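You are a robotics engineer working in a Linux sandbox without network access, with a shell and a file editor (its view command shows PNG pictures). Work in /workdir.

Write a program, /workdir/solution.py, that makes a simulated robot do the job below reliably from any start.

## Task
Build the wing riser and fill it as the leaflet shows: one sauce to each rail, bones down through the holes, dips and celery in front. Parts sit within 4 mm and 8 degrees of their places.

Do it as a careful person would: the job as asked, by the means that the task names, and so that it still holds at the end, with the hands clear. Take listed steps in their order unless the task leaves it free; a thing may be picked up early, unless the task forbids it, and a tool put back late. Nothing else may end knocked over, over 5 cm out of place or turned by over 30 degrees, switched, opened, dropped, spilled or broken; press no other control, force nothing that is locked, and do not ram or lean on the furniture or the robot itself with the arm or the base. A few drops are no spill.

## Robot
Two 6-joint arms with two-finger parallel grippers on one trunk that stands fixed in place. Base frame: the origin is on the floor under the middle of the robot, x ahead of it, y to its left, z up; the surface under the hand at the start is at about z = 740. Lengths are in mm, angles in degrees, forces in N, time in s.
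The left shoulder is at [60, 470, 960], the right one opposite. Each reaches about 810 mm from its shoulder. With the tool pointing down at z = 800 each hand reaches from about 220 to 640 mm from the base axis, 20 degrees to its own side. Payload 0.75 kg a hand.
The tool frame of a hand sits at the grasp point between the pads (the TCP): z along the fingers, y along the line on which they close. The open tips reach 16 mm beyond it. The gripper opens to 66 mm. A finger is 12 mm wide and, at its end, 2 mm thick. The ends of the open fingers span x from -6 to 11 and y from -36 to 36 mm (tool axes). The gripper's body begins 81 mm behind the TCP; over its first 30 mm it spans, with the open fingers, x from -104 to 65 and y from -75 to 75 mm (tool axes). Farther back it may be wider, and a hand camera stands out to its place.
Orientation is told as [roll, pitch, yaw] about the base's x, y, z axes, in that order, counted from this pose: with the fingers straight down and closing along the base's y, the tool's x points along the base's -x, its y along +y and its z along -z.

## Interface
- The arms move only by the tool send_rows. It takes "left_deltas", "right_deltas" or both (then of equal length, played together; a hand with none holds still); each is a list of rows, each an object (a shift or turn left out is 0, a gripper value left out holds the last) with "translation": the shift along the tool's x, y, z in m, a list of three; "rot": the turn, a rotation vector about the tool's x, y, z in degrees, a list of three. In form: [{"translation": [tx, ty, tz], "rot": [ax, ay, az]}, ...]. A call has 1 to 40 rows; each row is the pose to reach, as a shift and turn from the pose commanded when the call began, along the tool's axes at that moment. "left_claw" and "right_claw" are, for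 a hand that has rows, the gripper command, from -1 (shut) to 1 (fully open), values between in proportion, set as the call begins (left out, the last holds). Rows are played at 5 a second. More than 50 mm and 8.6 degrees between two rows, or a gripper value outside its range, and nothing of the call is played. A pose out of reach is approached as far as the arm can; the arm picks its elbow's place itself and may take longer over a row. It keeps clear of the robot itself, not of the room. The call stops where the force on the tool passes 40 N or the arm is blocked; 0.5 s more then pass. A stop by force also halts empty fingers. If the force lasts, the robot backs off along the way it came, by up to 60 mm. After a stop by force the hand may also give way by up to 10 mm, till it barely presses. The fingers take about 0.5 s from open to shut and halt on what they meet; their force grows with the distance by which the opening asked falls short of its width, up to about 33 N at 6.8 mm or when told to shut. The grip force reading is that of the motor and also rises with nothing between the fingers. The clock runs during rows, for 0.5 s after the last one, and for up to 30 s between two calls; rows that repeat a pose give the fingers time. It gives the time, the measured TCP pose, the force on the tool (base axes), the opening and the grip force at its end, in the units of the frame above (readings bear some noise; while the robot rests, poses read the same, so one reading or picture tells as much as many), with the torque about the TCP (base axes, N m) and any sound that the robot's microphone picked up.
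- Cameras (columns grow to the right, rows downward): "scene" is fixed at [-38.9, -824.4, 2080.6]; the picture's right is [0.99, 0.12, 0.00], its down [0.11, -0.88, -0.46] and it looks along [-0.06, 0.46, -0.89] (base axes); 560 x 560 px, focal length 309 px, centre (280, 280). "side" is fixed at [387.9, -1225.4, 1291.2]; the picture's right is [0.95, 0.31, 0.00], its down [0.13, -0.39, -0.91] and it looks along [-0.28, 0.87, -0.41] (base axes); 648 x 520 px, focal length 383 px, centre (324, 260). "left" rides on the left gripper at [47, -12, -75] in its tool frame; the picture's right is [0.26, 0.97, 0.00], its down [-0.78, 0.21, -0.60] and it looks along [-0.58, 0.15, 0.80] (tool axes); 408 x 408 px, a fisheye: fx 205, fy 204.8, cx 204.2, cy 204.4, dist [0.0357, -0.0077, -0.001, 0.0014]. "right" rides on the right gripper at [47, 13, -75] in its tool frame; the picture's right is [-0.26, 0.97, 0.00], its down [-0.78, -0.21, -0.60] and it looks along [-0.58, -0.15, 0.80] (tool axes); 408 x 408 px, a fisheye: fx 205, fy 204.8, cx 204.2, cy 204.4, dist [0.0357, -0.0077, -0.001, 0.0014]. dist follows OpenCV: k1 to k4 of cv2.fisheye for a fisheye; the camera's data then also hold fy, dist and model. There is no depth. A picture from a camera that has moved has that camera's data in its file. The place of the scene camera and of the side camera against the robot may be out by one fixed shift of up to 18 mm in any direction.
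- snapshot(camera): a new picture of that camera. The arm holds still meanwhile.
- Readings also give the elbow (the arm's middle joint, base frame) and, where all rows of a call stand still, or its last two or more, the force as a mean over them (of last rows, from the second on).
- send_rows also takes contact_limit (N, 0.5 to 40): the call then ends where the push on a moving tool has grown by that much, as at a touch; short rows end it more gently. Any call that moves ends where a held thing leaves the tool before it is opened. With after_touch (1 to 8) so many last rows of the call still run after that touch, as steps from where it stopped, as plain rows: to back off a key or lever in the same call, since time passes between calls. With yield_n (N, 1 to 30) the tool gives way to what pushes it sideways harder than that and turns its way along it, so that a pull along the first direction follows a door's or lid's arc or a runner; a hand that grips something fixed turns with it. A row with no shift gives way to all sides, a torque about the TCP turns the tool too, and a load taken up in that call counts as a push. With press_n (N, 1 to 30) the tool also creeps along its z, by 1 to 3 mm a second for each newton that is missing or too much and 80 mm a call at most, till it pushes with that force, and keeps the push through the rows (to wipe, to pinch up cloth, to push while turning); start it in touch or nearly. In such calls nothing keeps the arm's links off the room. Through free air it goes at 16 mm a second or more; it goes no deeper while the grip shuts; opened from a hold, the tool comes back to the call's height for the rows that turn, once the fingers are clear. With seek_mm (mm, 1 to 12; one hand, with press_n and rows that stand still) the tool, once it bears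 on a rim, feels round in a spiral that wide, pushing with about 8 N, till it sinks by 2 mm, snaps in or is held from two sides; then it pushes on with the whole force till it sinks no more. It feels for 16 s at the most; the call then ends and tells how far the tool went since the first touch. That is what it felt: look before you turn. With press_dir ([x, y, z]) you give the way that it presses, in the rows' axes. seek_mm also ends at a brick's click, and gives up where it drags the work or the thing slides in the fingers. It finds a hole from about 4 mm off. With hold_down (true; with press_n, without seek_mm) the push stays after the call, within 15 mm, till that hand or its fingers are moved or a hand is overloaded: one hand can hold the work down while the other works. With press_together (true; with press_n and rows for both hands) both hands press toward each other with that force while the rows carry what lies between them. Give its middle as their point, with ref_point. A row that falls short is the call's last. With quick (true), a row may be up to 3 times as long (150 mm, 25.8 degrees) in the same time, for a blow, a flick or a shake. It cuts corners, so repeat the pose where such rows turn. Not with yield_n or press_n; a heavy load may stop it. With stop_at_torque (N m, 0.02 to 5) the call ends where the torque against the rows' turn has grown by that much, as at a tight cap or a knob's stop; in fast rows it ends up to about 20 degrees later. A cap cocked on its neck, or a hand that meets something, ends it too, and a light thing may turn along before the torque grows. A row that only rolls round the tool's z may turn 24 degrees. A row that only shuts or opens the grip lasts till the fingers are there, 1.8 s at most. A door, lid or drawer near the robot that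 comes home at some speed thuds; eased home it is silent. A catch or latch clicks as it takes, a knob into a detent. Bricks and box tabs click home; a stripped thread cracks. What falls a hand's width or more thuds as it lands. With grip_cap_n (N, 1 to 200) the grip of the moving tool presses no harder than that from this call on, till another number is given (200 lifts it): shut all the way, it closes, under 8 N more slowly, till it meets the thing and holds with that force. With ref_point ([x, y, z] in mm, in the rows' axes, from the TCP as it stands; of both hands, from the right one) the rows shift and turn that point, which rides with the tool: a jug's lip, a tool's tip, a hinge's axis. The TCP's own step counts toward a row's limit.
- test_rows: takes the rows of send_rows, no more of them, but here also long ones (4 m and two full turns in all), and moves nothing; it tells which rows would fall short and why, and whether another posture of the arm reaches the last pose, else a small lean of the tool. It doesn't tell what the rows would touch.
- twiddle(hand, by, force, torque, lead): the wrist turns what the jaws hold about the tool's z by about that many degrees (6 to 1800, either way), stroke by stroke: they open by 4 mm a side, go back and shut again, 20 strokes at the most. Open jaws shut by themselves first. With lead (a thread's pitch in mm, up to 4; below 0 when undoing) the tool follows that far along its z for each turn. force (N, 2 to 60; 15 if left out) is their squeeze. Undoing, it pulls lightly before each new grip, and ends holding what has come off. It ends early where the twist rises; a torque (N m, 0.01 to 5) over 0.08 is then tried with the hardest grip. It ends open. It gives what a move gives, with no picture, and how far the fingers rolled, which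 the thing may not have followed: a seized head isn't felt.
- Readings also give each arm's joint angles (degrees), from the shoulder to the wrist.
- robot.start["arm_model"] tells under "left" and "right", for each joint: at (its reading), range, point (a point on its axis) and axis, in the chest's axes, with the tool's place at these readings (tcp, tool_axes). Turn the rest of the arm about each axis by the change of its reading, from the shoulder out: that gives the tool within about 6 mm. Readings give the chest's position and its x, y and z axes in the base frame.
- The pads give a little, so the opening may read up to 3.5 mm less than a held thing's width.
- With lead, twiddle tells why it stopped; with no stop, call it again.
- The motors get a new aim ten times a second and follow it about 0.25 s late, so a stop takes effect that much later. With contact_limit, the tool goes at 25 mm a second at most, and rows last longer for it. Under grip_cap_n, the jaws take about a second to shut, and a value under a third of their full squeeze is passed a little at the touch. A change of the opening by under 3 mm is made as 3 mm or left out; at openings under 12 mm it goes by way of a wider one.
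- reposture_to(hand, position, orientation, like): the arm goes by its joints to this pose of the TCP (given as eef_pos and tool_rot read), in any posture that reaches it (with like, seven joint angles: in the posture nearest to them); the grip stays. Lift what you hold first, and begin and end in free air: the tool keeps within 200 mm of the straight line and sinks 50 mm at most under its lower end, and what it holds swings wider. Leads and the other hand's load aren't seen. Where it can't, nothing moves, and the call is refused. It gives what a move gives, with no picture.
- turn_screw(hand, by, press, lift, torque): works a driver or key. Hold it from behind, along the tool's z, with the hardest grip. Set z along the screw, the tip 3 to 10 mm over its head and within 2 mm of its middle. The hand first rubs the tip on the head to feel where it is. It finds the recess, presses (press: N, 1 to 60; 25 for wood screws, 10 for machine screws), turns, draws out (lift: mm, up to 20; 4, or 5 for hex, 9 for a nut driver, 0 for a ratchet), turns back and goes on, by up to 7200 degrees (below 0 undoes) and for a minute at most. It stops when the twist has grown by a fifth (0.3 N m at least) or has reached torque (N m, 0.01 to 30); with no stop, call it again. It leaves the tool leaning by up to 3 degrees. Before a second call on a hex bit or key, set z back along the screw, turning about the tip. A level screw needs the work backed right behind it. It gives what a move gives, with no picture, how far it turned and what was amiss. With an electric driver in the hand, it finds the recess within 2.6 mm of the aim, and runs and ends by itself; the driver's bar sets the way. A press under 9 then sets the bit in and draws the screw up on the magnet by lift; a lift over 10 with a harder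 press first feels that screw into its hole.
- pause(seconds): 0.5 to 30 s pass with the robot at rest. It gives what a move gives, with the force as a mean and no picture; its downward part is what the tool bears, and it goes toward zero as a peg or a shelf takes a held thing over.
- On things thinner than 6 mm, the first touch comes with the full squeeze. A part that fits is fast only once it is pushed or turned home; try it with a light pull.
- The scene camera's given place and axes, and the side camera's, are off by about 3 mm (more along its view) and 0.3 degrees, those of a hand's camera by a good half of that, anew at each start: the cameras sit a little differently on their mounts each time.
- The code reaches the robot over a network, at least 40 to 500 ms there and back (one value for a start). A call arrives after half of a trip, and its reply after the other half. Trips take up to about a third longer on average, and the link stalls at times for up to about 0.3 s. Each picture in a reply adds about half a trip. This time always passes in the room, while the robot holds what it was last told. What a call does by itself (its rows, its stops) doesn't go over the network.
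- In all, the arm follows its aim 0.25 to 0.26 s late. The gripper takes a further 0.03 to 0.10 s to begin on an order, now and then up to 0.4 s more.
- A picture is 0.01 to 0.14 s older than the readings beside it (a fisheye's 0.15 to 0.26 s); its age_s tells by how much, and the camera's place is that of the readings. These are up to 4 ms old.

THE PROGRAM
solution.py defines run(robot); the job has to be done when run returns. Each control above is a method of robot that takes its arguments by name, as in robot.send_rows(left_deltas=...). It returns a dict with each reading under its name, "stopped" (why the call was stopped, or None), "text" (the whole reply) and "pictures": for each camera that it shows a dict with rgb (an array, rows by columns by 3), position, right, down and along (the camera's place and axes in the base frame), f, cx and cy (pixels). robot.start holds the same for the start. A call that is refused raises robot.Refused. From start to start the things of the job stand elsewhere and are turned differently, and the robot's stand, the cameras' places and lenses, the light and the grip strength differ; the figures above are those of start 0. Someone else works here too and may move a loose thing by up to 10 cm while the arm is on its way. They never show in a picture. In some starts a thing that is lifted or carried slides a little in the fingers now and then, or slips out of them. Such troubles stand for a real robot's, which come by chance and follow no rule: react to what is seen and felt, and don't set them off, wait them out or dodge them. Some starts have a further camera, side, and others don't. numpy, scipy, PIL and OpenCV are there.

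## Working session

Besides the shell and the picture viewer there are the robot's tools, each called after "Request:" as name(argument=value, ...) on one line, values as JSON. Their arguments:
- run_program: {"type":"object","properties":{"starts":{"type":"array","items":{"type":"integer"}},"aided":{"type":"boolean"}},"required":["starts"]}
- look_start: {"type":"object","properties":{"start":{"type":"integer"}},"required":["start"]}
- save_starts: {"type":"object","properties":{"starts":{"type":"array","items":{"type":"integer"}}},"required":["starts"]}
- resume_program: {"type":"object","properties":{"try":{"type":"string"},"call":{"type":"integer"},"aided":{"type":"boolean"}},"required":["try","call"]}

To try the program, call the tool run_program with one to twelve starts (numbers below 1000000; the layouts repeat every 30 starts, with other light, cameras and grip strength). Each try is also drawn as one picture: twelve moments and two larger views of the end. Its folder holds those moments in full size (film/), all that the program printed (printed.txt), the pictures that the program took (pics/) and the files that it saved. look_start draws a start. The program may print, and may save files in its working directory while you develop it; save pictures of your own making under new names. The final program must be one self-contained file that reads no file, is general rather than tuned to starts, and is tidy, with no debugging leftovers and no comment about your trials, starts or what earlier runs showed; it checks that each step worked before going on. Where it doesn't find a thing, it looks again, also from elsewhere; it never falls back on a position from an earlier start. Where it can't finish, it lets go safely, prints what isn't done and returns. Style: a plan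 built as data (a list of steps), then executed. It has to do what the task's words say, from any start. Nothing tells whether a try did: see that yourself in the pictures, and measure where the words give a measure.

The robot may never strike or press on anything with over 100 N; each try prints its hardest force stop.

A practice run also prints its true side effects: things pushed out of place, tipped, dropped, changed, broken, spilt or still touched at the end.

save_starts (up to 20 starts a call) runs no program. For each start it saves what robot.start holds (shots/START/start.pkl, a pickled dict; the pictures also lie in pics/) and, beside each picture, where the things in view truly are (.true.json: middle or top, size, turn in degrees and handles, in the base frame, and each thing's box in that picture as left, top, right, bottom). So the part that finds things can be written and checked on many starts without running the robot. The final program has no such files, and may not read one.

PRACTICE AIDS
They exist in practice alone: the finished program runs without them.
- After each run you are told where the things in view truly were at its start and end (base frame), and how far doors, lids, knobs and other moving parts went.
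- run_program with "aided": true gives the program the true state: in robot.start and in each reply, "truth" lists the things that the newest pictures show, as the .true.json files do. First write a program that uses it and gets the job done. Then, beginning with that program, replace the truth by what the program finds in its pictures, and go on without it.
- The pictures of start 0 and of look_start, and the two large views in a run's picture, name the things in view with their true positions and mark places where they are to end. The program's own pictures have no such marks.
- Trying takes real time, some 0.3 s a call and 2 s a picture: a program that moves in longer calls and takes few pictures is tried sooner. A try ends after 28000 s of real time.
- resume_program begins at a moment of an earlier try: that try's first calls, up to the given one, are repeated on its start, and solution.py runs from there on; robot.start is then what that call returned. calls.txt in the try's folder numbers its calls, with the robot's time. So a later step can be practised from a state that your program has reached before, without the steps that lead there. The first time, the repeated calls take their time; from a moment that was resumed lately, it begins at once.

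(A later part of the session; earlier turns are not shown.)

```bash
cd /workdir && ls runs | tail -14 && wc -l src/* && for d in runs/022_*; do echo "== $d"; grep -n "EMPTY" $d/log.txt; grep -n -i "miss\|let go\|left the tool" $d/log.txt | head -20; done
```

```text
021_start83
021_start85
022_start101
022_start102
022_start103
022_start107
022_start108
022_start112
022_start113
022_start115
022_start119
022_start90
022_start91
022_start94
   156 src/a_geometry.py
   280 src/b_shapes.py
   223 src/c_vision.py
   208 src/d_world.py
    94 src/e_kinds.py
   261 src/f_planner.py
   161 src/g_rig.py
   139 src/h_cell.py
   180 src/i_worker.py
   291 src/j_finder.py
   270 src/k_job.py
  2263 total
== runs/022_start101
1:EMPTY ['6.4/0.0', '6.2/0.0', '5.6/0.1', '6.7/0.0']
2:  #0 c63 p13 t69 searched 15s  missing 14
3:  #1 c80 p18 t100 searched 7s  missing []
91:    c449 p176 t580 let go at w8.1
101:  STOP 494 stopped in row 2 (right hand): the held thing left the tool; the commanded pose is now the measured one
102:  #23 c495 p195 t638 TROUBLE the right arm was stopped: stopped in row 2 (right hand): the held thing left the tool; the commanded pose is now the measured one
108:    c524 p203 t676 let go at w7.8
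133:    c636 p249 t817 let go at w7.8
144:  STOP 689 stopped in row 1 (right hand): the held thing left the tool; the commanded pose is now the measured one
145:  #33 c690 p270 t893 TROUBLE the right arm was stopped: stopped in row 1 (right hand): the held thing left the tool; the commanded pose is now the measured one
151:    c723 p278 t938 let go at w7.6
187:    c883 p340 t1153 let go at w7.8
230:    c1069 p406 t1412 let go at w17.2
== runs/022_start102
1:EMPTY ['7.6/0.1', '7.6/0.1', '5.8/0.0', '7.9/0.0']
2:  #0 c63 p13 t70 searched 14s  missing 14
3:  #1 c80 p18 t98 searched 8s  missing []
18:    c145 p42 t187 let go at w8.6
88:    c432 p164 t532 let go at w7.9
100:    c486 p187 t596 let go at w15.8
101:  #21 c488 p187 t599 TROUBLE the fingers miss the yellow lollipop
104:    c498 p190 t611 let go at w16.6
105:  #23 c500 p190 t614 TROUBLE the fingers miss the yellow lollipop
108:    c511 p193 t636 let go at w7.2
109:  #25 c513 p193 t639 TROUBLE the fingers miss the yellow lollipop
115:  #28 c543 p200 t688 searched 1s [] missing ['yellow lollipop']
116:  #29 c558 p204 t706 searched 1s [] missing ['yellow lollipop']
118:  #30 c575 p209 t726 searched 0s [('yellow lollipop', [-4.0, 82.0, 4.0, 510.0, -472.0, 760.0])] missing []
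119:  #31 c592 p214 t742 searched 0s [] missing []
125:    c624 p222 t781 let go at w7.6
203:    c822 p318 t1022 let go at w7.9
216:    c890 p342 t1114 let go at w7.9
242:    c1006 p388 t1269 let go at w7.9
256:    c1077 p414 t1371 let go at w7.9
308:    c1273 p490 t1642 let go at w17.3
== runs/022_start103
1:EMPTY ['5.9/0.1', '5.7/0.1', '5.9/0.0', '5.7/0.1']
2:  #0 c63 p13 t96 searched 13s  missing 14
3:  #1 c80 p18 t130 searched 7s  missing []
18:    c144 p40 t241 let go at w8.1
95:    c419 p161 t680 let go at w15.8
96:  #18 c421 p161 t683 TROUBLE the fingers miss the yellow lollipop
99:    c432 p164 t702 let go at w16.3
100:  #20 c434 p164 t705 TROUBLE the fingers miss the yellow lollipop
103:    c446 p167 t730 let go at w7.3
104:  #22 c448 p167 t733 TROUBLE the fingers miss the yellow lollipop
110:    c478 p175 t793 let go at w7.9
144:    c630 p237 t1040 let go at w7.7
180:  #40 c786 p301 t1291 searched 3s [('red lollipop', [58.0, 87.0, -57.0, 509.0, -24.0, 846.0])] missing []
184:    c801 p304 t1322 let go at w6.4
185:  #42 c803 p304 t1325 TROUBLE the fingers miss the red lollipop
188:    c815 p307 t1349 let go at w6.8
189:  #44 c817 p307 t1352 TROUBLE the fingers miss the red lollipop
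192:    c831 p310 t1383 let go at w5.5
193:  #46 c833 p310 t1387 TROUBLE the fingers miss the red lollipop
196:    c849 p313 t1416 let go at w5.5
197:  #48 c851 p313 t1419 TROUBLE the fingers miss the red lollipop
== runs/022_start107
1:EMPTY ['6.0/0.1', '6.3/0.1', '7.5/0.0', '6.9/0.0']
2:  #0 c63 p13 t71 searched 12s  missing 14
3:  #1 c80 p18 t96 searched 6s  missing []
22:    c154 p48 t194 let go at w8.1
114:    c458 p214 t519 let go at w8.1
== runs/022_start108
1:EMPTY ['5.5/0.1', '6.8/0.0', '6.2/0.1', '6.6/0.0']
2:  #0 c63 p13 t81 searched 14s  missing 14
3:  #1 c80 p18 t112 searched 8s  missing []
24:    c170 p56 t234 let go at w8.4
154:    c626 p278 t819 let go at w7.7
176:  #31 c728 p320 t953 searched 1s [('yellow lollipop', [-1.0, 3.0, -6.0, 590.0, -41.0, 883.0])] missing []
203:    c845 p366 t1113 let go at w8.1
236:    c978 p423 t1293 let go at w7.0
237:  #44 c980 p423 t1296 TROUBLE the fingers miss the red lollipop
240:    c991 p426 t1316 let go at w16.3
241:  #46 c993 p426 t1320 TROUBLE the fingers miss the red lollipop
247:  #49 c1021 p433 t1356 searched 1s [] missing ['red lollipop']
248:  #50 c1023 p433 t1360 searched 0s [] missing ['red lollipop']
250:  #51 c1038 p438 t1375 searched 3s [] missing ['red lollipop']
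251:  #52 c1055 p443 t1396 searched 1s [] missing ['red lollipop']
252:  #53 c1072 p448 t1416 searched 1s [('red lollipop', [58.0, 70.0, -62.0, 384.0, -626.0, 760.0])] missing []
== runs/022_start112
1:EMPTY ['7.5/0.1', '7.2/0.0', '8.0/0.1', '8.2/0.1']
2:  #0 c63 p13 t86 searched 12s  missing 14
3:  #1 c80 p18 t116 searched 8s  missing []
30:    c180 p64 t263 let go at w8.2
70:    c336 p130 t501 let go at w35.0
83:    c395 p152 t588 let go at w36.0
92:    c438 p169 t655 let go at w7.2
93:  #18 c440 p169 t658 TROUBLE the fingers miss the yellow lollipop
96:    c452 p172 t679 let go at w16.8
97:  #20 c454 p172 t682 TROUBLE the fingers miss the yellow lollipop
103:    c482 p180 t736 let go at w7.5
139:    c639 p246 t968 let go at w7.5
177:    c796 p314 t1194 let go at w7.5
251:  STOP 1087 stopped in row 7 (right hand): the held thing left the tool; the commanded pose is now the measured one
252:  #50 c1088 p438 t1617 TROUBLE the right arm was stopped: stopped in row 7 (right hand): the held thing left the tool; the commanded pose is now the measured one
253:  #51 c1104 p442 t1635 searched 0s [('celery', [1.0, -0.0, 10.0, 612.0, -464.0, 744.0])] missing []
395:  #69 c1547 p618 t2290 searched 9s [] missing ['yellow lollipop']
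397:  #70 c1561 p622 t2320 searched 6s [] missing ['yellow lollipop']
398:  #71 c1578 p627 t2346 searched 0s [('yellow lollipop', [-112.0, 8.0, 134.0, 462.0, -477.0, 761.0])] missing []
399:  #72 c1595 p632 t2365 searched 0s [] missing []
400:  #73 c1612 p637 t2386 searched 0s [] missing []
== runs/022_start113
1:EMPTY ['5.9/0.1', '5.7/0.0', '5.9/0.0', '5.9/0.0']
2:  #0 c63 p13 t79 searched 12s  missing 14
3:  #1 c80 p18 t108 searched 8s  missing []
19:    c142 p40 t200 let go at w8.4
60:    c331 p114 t470 let go at w35.1
70:    c376 p133 t534 let go at w15.9
71:  #17 c378 p133 t538 TROUBLE the fingers miss the yellow lollipop
77:    c407 p141 t589 let go at w7.8
117:    c569 p218 t792 let go at w16.5
118:  #26 c571 p218 t795 TROUBLE the fingers miss the brown lollipop
124:  #29 c602 p225 t835 searched 3s [('brown lollipop', [127.0, 24.0, -105.0, 764.0, -169.0, 761.0])] missing []
127:  #32 c616 p229 t855 searched 9s [] missing ['brown lollipop']
128:  #33 c625 p231 t879 searched 1s [('brown lollipop', [-96.0, 40.0, 102.0, 769.0, -199.0, 762.0])] missing []
131:  #36 c640 p235 t900 searched 7s [] missing ['brown lollipop']
132:  #37 c642 p235 t912 searched 0s [] missing ['brown lollipop']
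133:  #38 c657 p240 t928 searched 2s [('brown lollipop', [-9.0, 82.0, 9.0, 499.0, -466.0, 762.0])] missing []
136:  #41 c671 p244 t950 searched 0s [('brown lollipop', [-7.0, 81.0, 8.0, 497.0, -467.0, 763.0])] missing []
139:  #44 c685 p248 t968 searched 1s [('brown lollipop', [-17.0, 75.0, -3.0, 501.0, -466.0, 759.0])] missing []
142:  #47 c699 p252 t986 searched 1s [('brown lollipop', [-16.0, 76.0, -4.0, 498.0, -467.0, 761.0])] missing []
== runs/022_start115
1:EMPTY ['6.4/0.1', '7.0/0.2', '6.7/0.0', '8.1/0.1']
2:  #0 c63 p13 t79 searched 14s  missing 14
3:  #1 c80 p18 t109 searched 6s  missing []
8:  STOP 97 stopped in row 11 (left hand): the held thing left the tool; the commanded pose is now the measured one
9:  #4 c98 p22 t142 TROUBLE the left arm was stopped: stopped in row 11 (left hand): the held thing left the tool; the commanded pose is now the measured one
11:  #5 c114 p26 t162 searched 4s [('pan', [-0.0, 0.0, 26.0, 498.0, 6.0, 748.0])] missing []
14:  #8 c128 p30 t185 searched 1s [('pan', [-0.0, -0.0, 26.0, 499.0, 7.0, 766.0])] missing []
34:    c211 p62 t287 let go at w8.1
120:    c564 p224 t753 let go at w7.8
144:    c667 p269 t882 let go at w16.0
145:  #31 c669 p269 t886 TROUBLE the fingers miss the yellow lollipop
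148:    c681 p272 t902 let go at w7.0
149:  #33 c683 p272 t905 TROUBLE the fingers miss the yellow lollipop
155:    c714 p280 t961 let go at w7.8
189:    c858 p341 t1153 let go at w7.0
190:  #42 c860 p341 t1157 TROUBLE the fingers miss the brown lollipop
196:    c891 p349 t1212 let go at w32.5
231:    c1045 p416 t1419 let go at w16.0
232:  #51 c1047 p416 t1422 TROUBLE the fingers miss the red lollipop
238:    c1077 p424 t1470 let go at w7.8
274:  #63 c1249 p489 t1724 searched 0s [('celery', [-1.0, 0.0, 3.0, 650.0, -316.0, 743.0])] missing []
== runs/022_start119
1:EMPTY ['5.3/0.1', '7.6/0.0', '6.3/0.1', '8.6/0.0']
2:  #0 c63 p13 t92 searched 13s  missing 14
3:  #1 c80 p18 t125 searched 8s  missing []
19:    c149 p44 t243 let go at w8.2
137:    c597 p234 t975 let go at w35.0
== runs/022_start90
1:EMPTY ['6.0/0.1', '8.2/0.0', '6.5/0.0', '6.8/0.0']
2:  #0 c63 p13 t89 searched 15s  missing 14
3:  #1 c80 p18 t124 searched 6s  missing []
20:    c154 p48 t244 let go at w8.5
120:    c486 p200 t777 let go at w8.0
156:    c645 p266 t1035 let go at w7.2
201:    c838 p348 t1353 let go at w8.0
245:    c1026 p416 t1686 let go at w17.0
255:  #47 c1080 p438 t1774 searched 0s [('celery', [-1.0, 28.0, 176.0, 610.0, -373.0, 736.0])] missing []
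258:  #50 c1094 p442 t1804 searched 0s [('celery', [-2.0, 29.0, 174.0, 609.0, -374.0, 737.0])] missing []
261:  #53 c1108 p446 t1833 searched 0s [('celery', [-2.0, 31.0, 174.0, 608.0, -373.0, 739.0])] missing []
264:  #56 c1122 p450 t1864 searched 0s [('celery', [-1.0, 33.0, 174.0, 609.0, -374.0, 739.0])] missing []
267:  #59 c1136 p454 t1894 searched 0s [('celery', [-1.0, 35.0, 173.0, 609.0, -374.0, 739.0])] missing []
270:  #62 c1150 p458 t1922 searched 0s [('celery', [-1.0, 37.0, 173.0, 609.0, -374.0, 739.0])] missing []
273:  #65 c1164 p462 t1950 searched 0s [('celery', [-1.0, 37.0, 173.0, 609.0, -374.0, 739.0])] missing []
== runs/022_start91
1:EMPTY ['7.0/0.2', '7.9/0.0', '6.9/0.0', '8.1/0.0']
2:  #0 c63 p13 t79 searched 14s  missing 14
3:  #1 c80 p18 t110 searched 9s  missing []
21:    c153 p48 t217 let go at w8.1
83:    c423 p163 t595 let go at w7.3
84:  #18 c425 p163 t598 TROUBLE the fingers miss the yellow lollipop
87:    c437 p166 t621 let go at w16.3
88:  #20 c439 p166 t624 TROUBLE the fingers miss the yellow lollipop
94:    c468 p174 t678 let go at w8.0
118:    c583 p218 t837 let go at w8.2
153:    c729 p283 t1034 let go at w7.4
154:  #34 c731 p283 t1038 TROUBLE the fingers miss the red lollipop
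157:    c742 p286 t1057 let go at w15.9
158:  #36 c744 p286 t1060 TROUBLE the fingers miss the red lollipop
161:    c758 p289 t1086 let go at w7.4
162:  #38 c760 p289 t1090 TROUBLE the fingers miss the red lollipop
168:    c789 p297 t1140 let go at w8.0
277:  STOP 1245 stopped in row 4 (left hand): the held thing left the tool; the commanded pose is now the measured one
278:  #61 c1246 p491 t1821 TROUBLE the left arm was stopped: stopped in row 4 (left hand): the held thing left the tool; the commanded pose is now the measured one
279:  #62 c1264 p495 t1848 searched 1s [('yellow lollipop', [-26.0, 85.0, 29.0, 478.0, 116.0, 761.0])] missing []
282:  #65 c1278 p499 t1869 searched 0s [('yellow lollipop', [-29.0, 104.0, 30.0, 477.0, 116.0, 761.0])] missing []
== runs/022_start94
1:EMPTY ['6.2/0.0', '6.5/0.1', '5.5/0.0', '6.8/0.0']
2:  #0 c63 p13 t96 searched 15s  missing 14
3:  #1 c80 p18 t132 searched 6s  missing []
78:    c321 p125 t526 let go at w8.3
110:    c467 p183 t785 let go at w36.1
123:    c531 p207 t907 let go at w8.1
158:    c687 p271 t1182 let go at w8.1
173:    c759 p297 t1308 let go at w7.8
184:    c812 p318 t1405 let go at w7.3
185:  #34 c814 p318 t1408 TROUBLE the fingers miss the brown lollipop
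191:    c840 p326 t1458 let go at w8.1
206:    c915 p354 t1602 let go at w7.8
219:    c966 p375 t1700 let go at w15.9
220:  #42 c968 p375 t1704 TROUBLE the fingers miss the red lollipop
226:    c998 p383 t1763 let go at w7.8
288:  #56 c1255 p487 t2216 searched 0s [('green cup', [-0.0, -0.0, -0.0, 458.0, -368.0, 743.0])] missing []
312:    c1360 p521 t2407 let go at w17.2
```

```bash
cd /workdir && cat src/i_worker.py
```

```text
# ---------------------------------------------------------------- taking and putting down

# How far a part may move unseen: in the fingers (about and along the tool's axes), then the board when it is pushed.
GRIPPED = (0.7, 2.5, 0.7, 1.5, 0.4, 1.5)
CARRIED = (0.2, 1.0, 0.2, 0.5, 0.1, 0.5)
SLID = (2, 8, 2, 5, 0.5, 5)
NUDGED = (0.02, 0.02, 0.25, 0.8, 0.8, 0.02)

# Where a part is to go: a function that gives its pose, and the things that carry it there.
Place = namedtuple("Place", "seat carriers")


class Doubtful(Trouble):
    """A trouble after which a part has to be looked for anew."""

    def __init__(self, message, thing):
        super().__init__(message)
        self.thing = thing


class Lost(Doubtful):
    def __init__(self, thing):
        super().__init__(f"the {thing} is not where it was", thing)


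def in_tool_axes(local, sigmas):
    change = adjoint(inverse(local))
    return change @ spread_of(*sigmas) @ change.T


def miss(thing, where, seat):
    """How far a part is from its seat: sideways, upward, and in degrees."""
    off = apply(where, thing.shape.heart) - apply(seat, thing.shape.heart)
    if KINDS[thing.kind].turns > 2:
        return np.hypot(*off[:2]), off[2], angle(where[:3, 2], seat[:3, 2])
    turns = [np.linalg.norm(rotvec((inverse(seat @ turn) @ where)[:3, :3])) for turn in symmetries(thing.kind)]
    return np.hypot(*off[:2]), off[2], min(turns)


class Worker(Cell):
    """Takes parts, passes them from hand to hand and puts them down, looking as it goes."""

    def close_on(self, hand, thing, grip, squeeze):
        """Shut the fingers on a thing that lies somewhere or that the other hand holds."""
        def tool(by):
            return backed(self.world.where(thing) @ grip.pose, by)

        self.set_fingers(hand, grip.opening)
        self.travel(hand, tool(BACK_OFF))
        if not self.look(hand, thing):
            raise Lost(thing)
        self.settle(hand, tool(BACK_OFF), 3.5, up_and_down=5)
        self.glide(hand, tool(20))
        self.look(hand, thing)
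        self.settle(hand, tool(20), (grip.opening - grip.width) / 3.5, up_and_down=4)
        self.glide(hand, tool(0))
        for _ in range(3):
            self.look(hand, thing)
            self.settle(hand, tool(0), 1.6, tries=3, up_and_down=1.8)
            if np.linalg.norm((self.world.tool(hand) - tool(0))[:3, 3]) < 3.5:
                break
        self.set_fingers(hand, grip.shut, squeeze)
        if not is_held(grip, self.world.widths[hand]):
            thing.misses.append(grip.pose)
            self.world.loosen(thing, shaken_by(thing, 2))
            self.let_go(hand, grip)
            raise Trouble(f"the fingers miss the {thing}")

    def take(self, hand, thing, grip):
        world = self.world
        self.close_on(hand, thing, grip, KINDS[thing.kind].squeeze)
        if thing.origin is None:
            thing.origin = world.where(thing)
        local = inverse(world.tool(hand)) @ world.where(thing)
        pads = local @ grip.pose
        local = shifted(turned(local, np.cross(pads[:3, 1], Y) / RAD, pads[:3, 3]), -Y * pads[1, 3])
        world.put(thing, hand, local, in_tool_axes(local, GRIPPED))
        thing.grip = grip

    def let_go(self, hand, grip):
        self.set_fingers(hand, grip.opening)
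        self.withdraw(hand, backed(self.world.tool(hand)))

    def check_hold(self, hand, *beside, watcher=None):
        """See how the part sits in the fingers, where it may have slid or swung; gives what was seen."""
        world, thing = self.world, self.world.held(hand)
        if not world.grasps(hand):
            raise Lost(thing)
        pictures = {eye: self.picture(eye) for eye in (hand, watcher) if eye}

        def rate(local, sigmas, handicap):
            thing.local = local
            fits = [world.compare(eye, picture, thing, in_tool_axes(local, sigmas))[0] for eye, picture in pictures.items()]
            return sum(fit.seen * (fit.edges - 0.3 - handicap) * fit.inside for fit in fits), local, sigmas, max(fit.edges for fit in fits)

        before = thing.local
        options = [rate(before, CARRIED, 0), rate(before, SLID, 0.2 if thing.kind == "cup" else 0.07)]
        if max(option[3] for option in options) < 0.6:
            swung = [rate(turned(before, Y * swing, 8 * Z), SLID, 0.2) for swing in range(-112, 113, 16)]
            options += [option for option in swung if option[3] > 0.65]
        _, thing.local, sigmas, _ = max(options, key=lambda option: option[0])
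        world.loosen(thing, in_tool_axes(thing.local, sigmas))
        return [other for eye, picture in pictures.items() for other in self.look(eye, *beside, thing, picture=picture)]

    def pick_up(self, hand, thing, grip):
        lift = lift_of(thing)
        self.rest(OTHER[hand])
        self.take(hand, thing, grip)
        self.withdraw(hand, shifted(self.world.tool(hand), Z * lift))
        self.check_hold(hand)

    def hand_over(self, giver, thing, grip, meeting_pose):
        given = thing.grip
        self.travel(giver, meeting_pose @ inverse(thing.local))
        self.check_hold(giver)
        self.take(OTHER[giver], thing, grip)
        self.let_go(giver, given)
        self.check_hold(OTHER[giver], watcher=giver)
        self.rest(giver)

    def insert(self, hand, thing, place, turn, watcher):
        """Line the held part up over its seat and lower it, stage by stage; tells whether it is seen to be in."""
        world, kind = self.world, KINDS[thing.kind]

        def readings(height):
            return self.readings_for(hand, shifted(place.seat() @ turn, Z * height) @ inverse(thing.local))

        def stray():
            """How far the part's feet are off sideways, how high the highest is, how far it leans, and what is seen."""
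            seen = self.check_hold(hand, *place.carriers, watcher=watcher)
            where, seat = world.where(thing), place.seat() @ turn
            off = apply(where, kind.feet) - apply(seat, kind.feet)
            return np.hypot(off[:, 0], off[:, 1]).max(), off[:, 2].max(), angle(where[:3, 2], seat[:3, 2]), seen

        seen = stray()[3]
        if place.carriers and not set(place.carriers) & set(seen):
            raise Lost(place.carriers[0])
        for k in range(8):
            self.run_in(hand, readings(kind.entry + 3 * (k == 0)), readings(kind.entry) - readings(kind.entry + 10))
            sideways, height, tilt, seen = stray()
            if thing in seen and sideways < kind.play * (1 + k / 12) and height < kind.entry + 6 and tilt < 2:
                break
        if thing not in seen or sideways > 3.5:
            raise Trouble(f"the {thing} can't be lined up")
        above = world.tool(hand)
        for aim in [*np.arange(kind.entry - 10, kind.drop + 3, -13), kind.drop - 2.5]:
            self.run_on(hand, [readings(aim)])
            world.moved(hand, world.joints[hand], shaken=aim < kind.drop)
            world.loosen(self.board, spread_of(*NUDGED))
            for other in world.things:
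                if other.step:
                    world.loosen(other, shaken_by(other, 0.25 if kind.entry > 12 else 0.1))
            sideways, height, tilt, _ = stray()
            depth = max(kind.entry - 15 - aim, 0)
            if sideways > 3.5 + depth / 10 or height > max(aim + 5.5, min(kind.entry / 3, 6)) or tilt > 5 + depth / 7:
                self.withdraw(hand, shifted(above, Z * 10))
                return False
        return True

    def put_down(self, hand, thing, place, turn):
        """Bring the held part over its seat, with the other hand's camera looking on, and let go once it is in."""
        world, kind, seat = self.world, KINDS[thing.kind], place.seat()
        self.travel(hand, shifted(seat @ turn, Z * (kind.entry + 14)) @ inverse(thing.local))
        own, low = unit(seat[:3, 3] - world.camera(hand)[:3, 3]), 3 * (kind.turns > 2)
        sights = (apply(seat, kind.feet)[:, None] + AROUND + Z * (kind.entry - 2)).reshape(-1, 3)
        watching = self.go_and_see(OTHER[hand], sights, 190, lambda ways: -3 * (ways @ own) ** 2 - low * ways[:, 2] ** 2)
        watcher = OTHER[hand] if watching else None
        if not any(self.insert(hand, thing, place, turn, watcher) for _ in range(4)):
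            raise Trouble(f"the {thing} doesn't go into its place")
        self.set_fingers(hand, thing.grip.opening)
        settled = place.seat() @ min(symmetries(thing.kind), key=lambda other: np.abs(other - turn)[:3, :3].sum())
        carrier = self.board if place.carriers else None
        world.put(thing, carrier, inverse(world.where(carrier)) @ settled, shaken_by(thing, 1.3))
        self.withdraw(hand, backed(world.tool(hand)))
        seen = [other for eye in (hand, watcher) if eye for other in self.look(eye, *place.carriers, thing)]
        self.rest(OTHER[hand])
        if thing not in seen:
            raise Lost(thing)
```

```bash
cd /workdir && cat src/e_kinds.py src/g_rig.py
```

```text
# ---------------------------------------------------------------- how each kind of part is handled

# shut: the opening that is asked for to hold the part.
Grip = namedtuple("Grip", "pose width opening cost shut")


def grips(point, closing, width, gap, leans, cost=0.0, touch=(0, 0, 6), lean_cost=0.3, shut=0.0):
    """Grips that close along one line and lean about it; `touch` is where the point lies in the tool's frame."""
    down = unit(np.cross(closing, np.cross(closing, Z)))
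    for lean, flip in itertools.product(leans, (1, -1)):
        tool = frame(rot(closing * lean) @ down, flip * closing, point) @ pose(-np.array(touch))
        yield Grip(tool, width, min(width + 2 * gap, OPEN), cost + lean_cost * (lean / 60) ** 2, shut)


def pan_grips():
    for touch, extra in ((13.5 * Z, 0), (15.5 * Z, 0.8)):
        for along in (-30, -15, 0, 15, 30):
            yield from grips((-62.5, along, 8), X, 3, 8, range(-60, 61, 10), cost=extra + (along / 40) ** 2, touch=touch)
        yield from grips((0, -82.5, 8), Y, 3, 8, range(-60, 61, 10), cost=extra + 1, touch=touch)


def side_grips():
    """By its faces, or across its top step if it lies flat."""
    spots = [(x, STEP_TOPS[int((x + 69) // STEP_RUN)] - 20) for x in (-54, -36, -10, 10, 36, 54)]
    for x, z in spots + [(-50, 25), (50, 30), (50, 55)]:
        yield from grips((x, 0, z), Y, 9, 8, range(-180, 180, 12), cost=((x - 8) / 90) ** 2, lean_cost=0.05)
    for leans in (range(50, 131, 10), range(-130, -49, 10)):
        yield from grips((STEP_RUN, 0, 92), X, STEP_RUN, 5, leans, cost=4, touch=(3.5, 0, 13.5), lean_cost=0)


def rail_grips():
    """By its edges, more lightly if it lies on a flat top, or aslant from a lower edge to an upper one, which reaches farther."""
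    for y in range(-75, 76, 15):
        yield from grips((0, y, 5), X, 36, 5, range(-72, 73, 6), cost=(y / 80) ** 2, touch=8 * Z)
    for y in range(-60, 61, 30):
        yield from grips((0, y, 5), X, 36, 5, range(-40, 41, 10), cost=1.5 + (y / 80) ** 2, touch=(3.5, 0, 13.5))
    for y, (slant, extra) in itertools.product(range(-45, 46, 15), ((15, 1), (21, 2.5))):
        yield from grips((0, y, 5), rot(Y * slant) @ X, 37.3, 4.5, range(-48, 49, 6), cost=extra + (y / 80) ** 2, touch=(3.5, 0, 12))


def lollipop_grips():
    """By the meat, or by the bone, which is so thin that shutting all the way could pass the cap on the force."""
    yield from grips((0, 0, 0), Y, 2 * MEAT_RADIUS, 6, range(30, 131, 6), lean_cost=0)
    yield from grips((0, 0, -37), Y, 9, 6, range(60, 151, 10), cost=0.2, touch=10 * Z, lean_cost=0, shut=6.7)


def cup_grips():
    yield from grips((0, 0, 24), Y, 48.8, 6, range(0, 71, 7), touch=4 * Z, lean_cost=1.5)


def celery_grips():
    """By its sides, more lightly if it lies in a pocket."""
    for x in (-25, -18, -9, 0, 9, 18, 25):
        yield from grips((x, 0, 7), Y, 18, 5, range(-96, 97, 4), cost=(x / 35) ** 2, touch=12 * Z)
    for x in (-18, 0, 18):
        yield from grips((x, 0, 8), Y, 18, 5, range(-40, 41, 10), cost=3 + (x / 35) ** 2, touch=(3.5, 0, 15))


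# turns: how many turns about z leave it the same; squeeze: grip force; lift: how far it rises to come free;
# feet: its points that enter its place first; entry: how far over its place it is lined up; play: how closely;
# drop: how far over its place it is let go; tilts: turns from which it settles there by itself.
Kind = namedtuple("Kind", "shape grips turns squeeze lift feet entry play drop tilts", defaults=[0, ()])
KINDS = {
    "pan": Kind(pan_shape, list(pan_grips()), 2, 40, 30, [(x, y, 0) for x, y in rectangle(60, 80)], 10, 1.1),
    "side": Kind(side_shape, list(side_grips()), 1, 40, 25, [(x, 0, 0) for x in (-66, -25, 25, 66)], GROOVE_DEPTH + 4, 0.7),
    "rail": Kind(rail_shape, list(rail_grips()), 2, 40, 25, [(0, y, 0) for y in (-98, -50, 50, 98)], PEG_HEIGHT + 4, 1.2,
                 tilts=[Y * a for a in (-6, -3, 3, 6)]),
    "lollipop": Kind(lollipop_shape, list(lollipop_grips()), 36, 4.5, 35, [(0, 0, -BONE_END)], BONE_END - MEAT_SEAT + 5, 1.3),
    "cup": Kind(cup_shape, list(cup_grips()), 36, 10, 25, [(x, y, 0) for x, y in rectangle(15, 15)], POCKET_DEPTH + 5, 1.1),
    "celery": Kind(celery_shape, list(celery_grips()), 2, 6, 25, [(x, 0, 0) for x in (-30, 30)], POCKET_DEPTH + 6, 1.3,
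                   drop=POCKET_DEPTH, tilts=[X * a for a in (-18, -12, -6, 6, 12, 18)]),
}


def symmetries(kind):
    count = KINDS[kind].turns
    return np.array([pose(turn=Z * 360 * k / count) for k in range(count)])


def is_held(grip, opening):
    """Whether the fingers stand as far apart as they do with the part between them."""
    return max(grip.width - 6.5, grip.shut + 0.7) < opening < grip.width + 4.5


def lift_of(thing):
    """How far a part has to rise to come free: of the tray, or of the board if it has been put there."""
    kind = KINDS[thing.kind]
    return kind.lift if thing.origin is None else max(kind.lift, kind.entry + 5)


def held_grip(thing):
    return thing.grip._replace(pose=inverse(thing.local), cost=0)


# ---------------------------------------------------------------- driving the arms

COMMAND_LOW = np.array([-174, -100, 15, -174, 4, -174.0])
COMMAND_HIGH = np.array([174, 69.5, 170, 174, 125, 174.0])
SERVO_SAG = np.array([1.2, 0.5, 0.55, 0.4])
SERVO_FRICTION = np.array([0.22, 0.75, 0.45, 0.2, 0.15, 0.3])
LEVERS = np.array([12, 12, 8, 3.5, 3.5, 1])
ROWS_A_CALL, UNCAPPED = 23, 200


class Trouble(Exception):
    """A step has not worked out."""


def read_tool(reply, hand):
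    turn = Rotation.from_euler("xyz", reply[hand + "_tool_rot"], degrees=True).as_matrix()
    return pose(reply[hand + "_eef_pos"], turn @ FINGERS_DOWN)


def read_camera(data):
    u, _, v = np.linalg.svd(np.c_[data["right"], data["down"], data["along"]])
    return pose(data["position"], u @ v)


def subdivide(hand, start, goals, pace):
    """Joint angles from the start through the goals, so that the tool goes `pace` mm a row at most."""
    rows = [start]
    for goal in goals:
        for count in itertools.count(1):
            line = np.linspace(rows[-1], goal, count + 1)
            tools = [forward(hand, q)[0] for q in line]
            steps = np.array([twist_of(inverse(a) @ b) for a, b in zip(tools, tools[1:])])
            if (np.linalg.norm(steps[:, :3], axis=1).max() < 7.5 and np.linalg.norm(steps[:, 3:], axis=1).max() < pace
                    and np.abs(line[1] - line[0]).max() < 9):
                break
        rows += list(line[1:])
    return rows[1:]


class Rig:
    """Sends joint paths to the robot, making up for sag and friction, and feeds its readings to the filter."""

    def __init__(self, robot):
        self.robot, self.reply = robot, robot.start
        pictures = robot.start["pictures"]
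        self.world = World({hand: inverse(read_tool(self.reply, hand)) @ read_camera(pictures[hand]) for hand in SIDE},
                           {hand: solve(hand, read_tool(self.reply, hand)) for hand in SIDE})
        self.greys = {hand: grey_point(pictures[hand]["rgb"]) for hand in SIDE}
        self.command, self.way = {}, {hand: np.zeros(6) for hand in SIDE}
        self.bias = {hand: np.zeros((2, 6)) for hand in SIDE}
        for hand in SIDE:
            self.anchor(hand)

    def note(self, reply):
        self.reply = reply
        for hand in SIDE:
            q = solve(hand, read_tool(reply, hand))
            if np.isnan(q).any() or np.abs(q - np.delete(reply[hand + "_joint angles"], 2)).max() > 3:
                q = np.delete(reply[hand + "_joint angles"], 2)
            if np.abs(q - self.world.joints[hand]).max() > 0:
                self.world.moved(hand, q)
            self.world.widths[hand] = reply[hand + "_gripper_width"]

    def lag(self, hand, q, way):
        """How far the joints come to rest from their command after turning this way."""
        learnt = np.where(way > 0, self.bias[hand][1], self.bias[hand][0])
        return World.bending(hand, q) @ SERVO_SAG - way * SERVO_FRICTION + learnt

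    def anchor(self, hand):
        """Give the arm a command that is known, and that leaves it where it is."""
        q = self.world.joints[hand]
        self.way[hand] = np.zeros(6)
        self.command[hand] = np.clip(q - self.lag(hand, q, self.way[hand]), COMMAND_LOW, COMMAND_HIGH)
        tool = forward(hand, self.command[hand])[0]
        turn = Rotation.from_matrix(tool[:3, :3] @ FINGERS_DOWN).as_euler("xyz", degrees=True)
        try:
            self.note(self.robot.reposture_to(hand=hand, position=tool[:3, 3].tolist(), orientation=turn.tolist(),
                                              like=np.insert(self.command[hand], 2, 0).tolist()))
        except self.robot.Refused:
            pass

    def deltas(self, hand, commands):
        back, turn, rows = inverse(forward(hand, self.command[hand])[0]), np.zeros(3), []
        for q in commands:
            twist = twist_of(back @ forward(hand, q)[0])
            turn = min(twist[:3], twist[:3] - 360 * unit(twist[:3]), key=lambda other: np.linalg.norm(other - turn))
            rows.append({"translation": (twist[3:] / 1000).tolist(), "rot": turn.tolist()})
        return {hand + "_deltas": rows}

    def can_follow(self, hand, goals):
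        rows = subdivide(hand, self.command[hand], np.clip(goals, COMMAND_LOW, COMMAND_HIGH), 42)
        return "short" not in self.robot.test_rows(**self.deltas(hand, rows[::-(len(rows) // 40 + 1)][::-1]))["text"]

    def send(self, hand, commands, **options):
        for first in range(0, len(commands), ROWS_A_CALL):
            rows = commands[first:first + ROWS_A_CALL]
            try:
                self.note(self.robot.send_rows(**self.deltas(hand, rows), **options))
            except self.robot.Refused as refusal:
                raise Trouble(f"the {hand} arm refuses: {refusal}")
            self.command[hand] = rows[-1]
            stopped = self.reply["stopped"]
            if stopped or "short" in self.reply["text"]:
                self.anchor(hand)
                if stopped or np.abs(self.world.joints[hand] - rows[-1]) @ LEVERS > 50:
                    raise Trouble(f"the {hand} arm was stopped: {stopped or 'it fell short'}")

    def follow(self, hand, goals, pace=40.0, free=True):
        """Go through these joint readings; moves through free air also teach the lag."""
        start = last = self.world.joints[hand]
        way, lag, commands = self.way[hand], start - self.command[hand], []
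        for goal in goals:
            turning = np.abs(goal - last) * LEVERS > 0.25
            new_way = np.where(turning, np.sign(goal - last), way)
            usual = self.lag(hand, goal, new_way)
            onward = (new_way == way) & (np.abs(goal - last) < 1)
            lag = np.where(turning, np.where(onward, (lag + usual) / 2, usual), lag)
            if np.abs(new_way - way).max() > 0 and np.abs(goal - last) @ LEVERS > 25:
                commands.append(last + (goal - last) * 0.02 - self.lag(hand, last, new_way))
            commands.append(goal - lag)
            way, last = new_way, goal
        self.play(hand, commands, pace)
        self.way[hand] = way
        self.learn(hand, 0.25 * free * (np.abs(last - start) > 0.15))

    def play(self, hand, commands, pace):
        rows = subdivide(hand, self.command[hand], np.clip(commands, COMMAND_LOW, COMMAND_HIGH), pace)
        self.send(hand, rows + rows[-1:])

    def learn(self, hand, gain):
        q, way = self.world.joints[hand], self.way[hand]
        miss = q - self.command[hand] - self.lag(hand, q, way)
        self.bias[hand][(way > 0).astype(int), np.arange(6)] += gain * np.clip(miss, -1, 1)

    def run_in(self, hand, goal, onward):
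        """Go back and come to these joint readings, with each joint turning the way that it will go on from there."""
        way = self.way[hand] = np.where(np.abs(onward) * LEVERS > 1, np.sign(onward), np.where(self.way[hand] < 0, -1, 1))
        back = goal - onward - 0.25 * way
        self.play(hand, [back - self.lag(hand, back, -way)] * 2 + [q - self.lag(hand, q, way) for q in (back, goal)], 8)
        self.learn(hand, 0.7)

    def run_on(self, hand, goals):
        """Go on from a run-in, with the friction as it is."""
        self.play(hand, [q - self.lag(hand, q, self.way[hand]) for q in goals], 4)

    def set_fingers(self, hand, opening, squeeze=UNCAPPED):
        claw = float(np.clip(2 * opening / OPEN - 1, -1, 1))
        self.send(hand, [self.command[hand]] * 2, **{hand + "_claw": claw}, grip_cap_n=squeeze)
        for _ in range(4):
            before = self.world.widths[hand]
            if abs(before - opening) < 1.5 and squeeze == UNCAPPED:
                break
            self.send(hand, [self.command[hand]] * 2)
            if abs(self.world.widths[hand] - before) < 0.4:
                break

    def picture(self, hand):
        data = self.robot.snapshot(camera=hand)["pictures"][hand]
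        return Picture(data, self.greys[hand], self.world.mount(hand), self.world.widths[hand])
```

```bash
cd /workdir && cat dev/dbg.py dev/pre.py; sed -n 92,130p runs/022_start102/log.txt
```

```text
import pickle,time,sys
np.set_printoptions(precision=1,suppress=True,linewidth=170)
class Proxy:
    def __init__(s,r): s.r=r; s.calls=0; s.truth={}; s.Refused=r.Refused; s.start=r.start; s.pics=0
    def __getattr__(s,n):
        f=getattr(s.r,n)
        def g(**k):
            s.calls+=1; out=f(**k)
            if 'truth' in out: s.truth=out['truth']
            if n=='snapshot': s.pics+=1
            if out.get('stopped'): log('  STOP',s.calls,out['stopped'])
            odd=[l for l in out.get('text','').split('\n') if l and 'joints allow' not in l and not l.startswith(('time','left_','right_','chest','every row','picture','camera')) and n!='snapshot']
            if odd and not out.get('stopped'): log('  TEXT',s.calls,n,' | '.join(odd)[:200])
            return out
        return g
DUMP=[]
_observe=World.observe
def observe(self,hand,picture,thing,*a,**k):
    before=inverse(self.camera(hand))@self.where(thing)
    m,ok=_observe(self,hand,picture,thing,*a,**k)
    d=DUMP[picture.idx]; d['res'].append((0,str(thing),ok,m.seen,m.edges,m.inside,m.misfit,m.twist,before))
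    record(self,hand,d)
    return m,ok
_picture=Rig.picture
def picture(self,hand):
    p=_picture(self,hand); W=self.world
    DUMP.append(dict(hand=hand,jpg=cv2.imencode('.png',p.rgb)[1],width=W.widths[hand],mount=W.mount(hand),res=[],call=ROBOT.calls,grey=self.greys[hand],lens=(p.focal,p.centre,p.dist),joints=dict(W.joints)))
    p.idx=len(DUMP)-1; record(W,hand,DUMP[-1]); return p
Rig.picture=picture
def record(self,hand,d):
    d['things']=[(t.kind,t.colour,inverse(self.camera(hand))@self.where(t)) for t in self.things]; d['camera']=self.camera(hand)
    d['other']=(self.widths[OTHER[hand]],inverse(self.camera(hand))@self.tool(OTHER[hand]))
World.observe=observe
GREYS={}
def dump():
    for d in DUMP: d['id']=None
    pickle.dump(DUMP,open('dump.pkl','wb')); pickle.dump(STATES,open('states.pkl','wb'))
COL={'lemon':'yellow','barbecue':'brown','buffalo':'red'}
def tlist(t): return t['things'] if isinstance(t,dict) else t
def vs_truth(W,thing):
    T=[t for t in tlist(ROBOT.truth) if {'lollipop':'lolli'}.get(thing.kind,thing.kind) in t['name']]
    if not T: return ''
    P=W.where(thing); c=apply(P,{'side':(0,0,58.5),'rail':(0,0,5),'pan':(0,0,8),'lollipop':(0,0,-22.8),'board':(0,0,-8)}.get(thing.kind,(0,0,0)))
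    t=min(T,key=lambda t:np.linalg.norm(t['centre']-c))
    return 'est-true %s tilt %.1f/%s yaw %.1f/%s'%(c-t['centre'],angle(P[:3,2],Z),t['tilt'],bearing(P[:3,0])-90,t['yaw'])
LOGF=None
def log(*a):
    global LOGF
    LOGF=LOGF or open('log.txt','w',buffering=1); print(*a,file=LOGF)
STATES=[]
def snap(job,tag):
    W=job.world; ix=lambda n:(W.things.index(n) if n in W.things else None) if isinstance(n,Thing) else n
    STATES.append(dict(tag=tag,call=ROBOT.calls,mounts=W.mounts,joints=dict(W.joints),errors={h:e.copy() for h,e in W.errors.items()},cov=W.covariance.astype(np.float64).copy(),widths=dict(W.widths),back=job.back,states=[t.states for t in W.things],extra=[(t.views,t.grip and tuple(t.grip),t.origin) for t in W.things],greys=job.greys,missing=[(t.kind,t.colour,t.states,t.hunches,t.origin) for t in job.missing],fixtures=[at for _,at in job.fixtures],misses=[t.misses for t in W.things],found=[t.found for t in W.things],
      things=[(t.kind,t.colour,ix(t.parent),t.local.copy(),tuple(t.step) if t.step else None) for t in W.things],todo=[tuple(s) for s in getattr(job,'todo',[])],command=dict(job.command),way=dict(job.way),bias={h:b.copy() for h,b in job.bias.items()}))
def at(job): return 'c%d p%d t%.0f'%(ROBOT.calls,len(DUMP),job.reply['time'])
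def wrap_method(cls,name,before=None,after=None):
    f=getattr(cls,name)
    def g(self,*a,**k):
        if before: before(self,*a,**k)
        r=f(self,*a,**k)
        if after: after(self,r,*a,**k)
        return r
    setattr(cls,name,g)
LAST={}
def lean(W,thing,grip): return angle((W.where(thing)@grip.pose)[:3,2],-Z)
wrap_method(Job,'best_way',after=lambda s,r,*a,**k:LAST.update(cost=r.cost))
wrap_method(Job,'carry_out',lambda s,step:(snap(s,'step'),log('#%d %s cpu%.0f STEP %d %s %s'%(len(STATES)-1,at(s),time.process_time(),20-len(s.todo),step.kind,step.colour))))
wrap_method(Job,'pick_up',lambda s,h,t,g:log('  %s pick %s cost %.1f lean %.0f at %s w%.1f'%(at(s),h[0],LAST['cost'],lean(s.world,t,g),g.pose[:3,3],g.width)))
wrap_method(Job,'hand_over',lambda s,h,t,g,m:(snap(s,'over'),log('  #%d %s over cost %.1f at %s'%(len(STATES)-1,at(s),LAST['cost'],g.pose[:3,3]))))
wrap_method(Job,'take',after=lambda s,r,h,t,g:log('    %s took w%.1f f%.1f local %s'%(at(s),s.world.widths[h],s.reply[h+'_finger_force'],twist_of(t.local@g.pose))))
def put(s,h,t,p,turn):
    snap(s,'put'); LAST.update(seat=lambda:p.seat()@turn,hand=h,thing=t); log('  #%d %s put %s cost %.1f tilt %.0f'%(len(STATES)-1,at(s),h[0],LAST['cost'],angle(turn[:3,2],Z)))
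def state(s,tag):
    W=s.world; t=LAST['thing']; h=LAST['hand']; seat=LAST['seat'](); d=twist_of(inverse(seat)@W.where(t))
    log('    %s %s off %s rot %s w%.1f F%s'%(at(s),tag,W.where(t)[:3,3]-seat[:3,3],d[:3],W.widths[h],np.round(s.reply[h+'_ft_force'])))
wrap_method(Job,'put_down',put,lambda s,*a:(state(s,'free'),LAST.pop('thing')))
wrap_method(Job,'run_in',after=lambda s,*a:LAST.update(tag='over'))
wrap_method(Job,'run_on',after=lambda s,*a:LAST.update(tag='DOWN'))
wrap_method(Job,'check_hold',after=lambda s,r,h,*b,watcher=None:(r.count(s.world.held(h))<1+bool(watcher) and log('    %s hold seen %d of %d'%(at(s),r.count(s.world.held(h)),1+bool(watcher))),LAST.get('tag') and 'thing' in LAST and state(s,LAST.pop('tag')+' w'*bool(watcher))))
0 and wrap_method(Job,'draw_nearer',lambda s,t,d:log('  %s draw %s from %s'%(at(s),t,s.world.where(t)[:3,3])),lambda s,r,t,d:log('  %s drawn to %s yaw %.1f'%(at(s),s.world.where(t)[:3,3],bearing(s.world.where(t)[:3,0]))))
wrap_method(Job,'recover',lambda s,t:(snap(s,'trouble'),log('  #%d %s TROUBLE %s'%(len(STATES)-1,at(s),t)),TROUBLES.append('%d:%s'%(20-len(s.todo),str(t)[:70]))))
wrap_method(Job,'search',lambda s,v,a:(snap(s,'search'),LAST.update(cpu=time.process_time(),n=len(s.world.things))),after=lambda s,r,v,a:log('  #%d %s searched %.0fs %s missing %s'%(len(STATES)-1,at(s),time.process_time()-LAST['cpu'],[(str(t),twist_of(t.local).round().tolist()) for t in s.world.things[LAST['n']:]] if a and len(s.world.things)-LAST['n']<3 else '',[str(t) for t in s.missing] if len(s.missing)<6 else len(s.missing))))
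wrap_method(Job,'inspect',after=lambda s,r:log('  %s inspected'%at(s),'; '.join('%s v%d %.1f %.1f %.0f'%(t.kind[:3],t.views,*miss(t,s.world.where(t),s.seat(t.step))) for t in s.world.things if t.step)))
wrap_method(Job,'let_go',lambda s,h,g:log('    %s let go at w%.1f'%(at(s),s.world.widths[h])))
wrap_method(Job,'catch_up',after=lambda s,r,h,p,t:r and log('    %s caught up %s'%(at(s),t)))
wrap_method(Job,'__init__',after=lambda s,*a:LAST.update(job=s))
TROUBLES=[]
_run=run
def run(robot):
    global ROBOT
    import traceback
    ROBOT=Proxy(robot)
    try: _run(ROBOT)
    except Exception as e: log(traceback.format_exc()); print('CRASH',repr(e))
    job=LAST['job']; print(at(job),'cpu%.0f'%time.process_time(),TROUBLES[:8]); snap(job,'end'); dump()

_stock=Job.take_stock
def stock(self):
    if not LAST.get('pre'):
        LAST['pre']=1; out=[]
        for h in SIDE:
            for k in range(2):
                self.set_fingers(h,21); self.set_fingers(h,6.7,4.5); out.append('%.1f/%.1f'%(self.world.widths[h],self.reply[h+'_finger_force']))
            self.set_fingers(h,OPEN)
        log('EMPTY',out)
    _stock(self)
Job.take_stock=stock
    c455 p174 t563 over w off [-1.   0.4 46.9] rot [-0.1 -0.4 -0. ] w33.1 F[ 1. -1.  1.]
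    c458 p176 t565 DOWN w off [-1.  -0.5 38.1] rot [-0.1  0.3 -0.3] w33.1 F[ 1. -1.  1.]
    c461 p178 t567 DOWN w off [-1.3 -0.8 23.5] rot [-0.  -0.6 -0.3] w33.1 F[-3.  2.  1.]
    c464 p180 t569 DOWN w off [ 0.3 -0.8 13.8] rot [ 0.1 -0.9  0.2] w33.1 F[ 2. -0.  3.]
    c467 p182 t571 DOWN w off [-0.6 -0.2 -0.5] rot [-0.2  0.5 -0.1] w33.1 F[ 1. -0.  3.]
    c473 p184 t579 free off [-0.7 -0.8 -0.1] rot [-0.9  0.4 -0.1] w46.4 F[ 5. -5. -1.]
#20 c473 p184 t579 cpu74 STEP 8 lollipop yellow
  c473 p184 t579 pick r cost 2.6 lean 35 at [ -8.7   0.  -42. ] w9.0
    c486 p187 t596 let go at w15.8
  #21 c488 p187 t599 TROUBLE the fingers miss the yellow lollipop
#22 c488 p187 t599 cpu76 STEP 8 lollipop yellow
  c488 p187 t599 pick r cost 2.8 lean 18 at [ -9.7  -1.7 -38.7] w9.0
    c498 p190 t611 let go at w16.6
  #23 c500 p190 t614 TROUBLE the fingers miss the yellow lollipop
#24 c500 p190 t614 cpu80 STEP 8 lollipop yellow
  c500 p190 t614 pick r cost 3.4 lean 32 at [ -8.8   3.2 -40.4] w9.0
    c511 p193 t636 let go at w7.2
  #25 c513 p193 t639 TROUBLE the fingers miss the yellow lollipop
#26 c513 p193 t639 cpu87 STEP 8 lollipop yellow
  c513 p193 t639 pick r cost 4.5 lean 32 at [ -8.7  -5.  -37. ] w9.0
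    c526 p196 t670 took w9.4 f9.6 local [-0.   0.1 -0.  -1.  -0.  -0.6]
  #27 c527 p196 t672 TROUBLE the yellow lollipop is not where it was
  TEXT 531 send_rows heard: thud
  #28 c543 p200 t688 searched 1s [] missing ['yellow lollipop']
  #29 c558 p204 t706 searched 1s [] missing ['yellow lollipop']
    c569 p207 t720 caught up celery
  #30 c575 p209 t726 searched 0s [('yellow lollipop', [-4.0, 82.0, 4.0, 510.0, -472.0, 760.0])] missing []
  #31 c592 p214 t742 searched 0s [] missing []
#32 c594 p214 t745 cpu113 STEP 8 lollipop yellow
  c594 p214 t745 pick r cost 2.4 lean 20 at [ -9.3   3.4 -35.3] w9.0
    c607 p217 t759 took w7.6 f13.6 local [-0.  -0.  -0.  -1.4  0.  -0.7]
  #33 c609 p218 t761 over cost 2.1 at [ 4.2 -2.4  3.5]
    c624 p222 t781 took w31.3 f5.7 local [-0.  -0.3 -0.  -2.  -0.  -1.5]
    c624 p222 t781 let go at w7.6
  #34 c630 p224 t790 put l cost 0.0 tilt 0
    c640 p228 t803 over w off [ 0.1 -1.9 52.6] rot [-4.7 -4.1  0. ] w32.4 F[ 1. -1.  2.]
    c643 p230 t806 over w off [-0.3  1.2 49.3] rot [-2.4 -2.8 -1.1] w32.4 F[ 1. -2.  1.]
    c646 p232 t810 hold seen 1 of 2
    c646 p232 t810 over w off [-1.3 -0.2 51.2] rot [-4.3 -3.9 -0.9] w32.4 F[0. 1. 1.]
```

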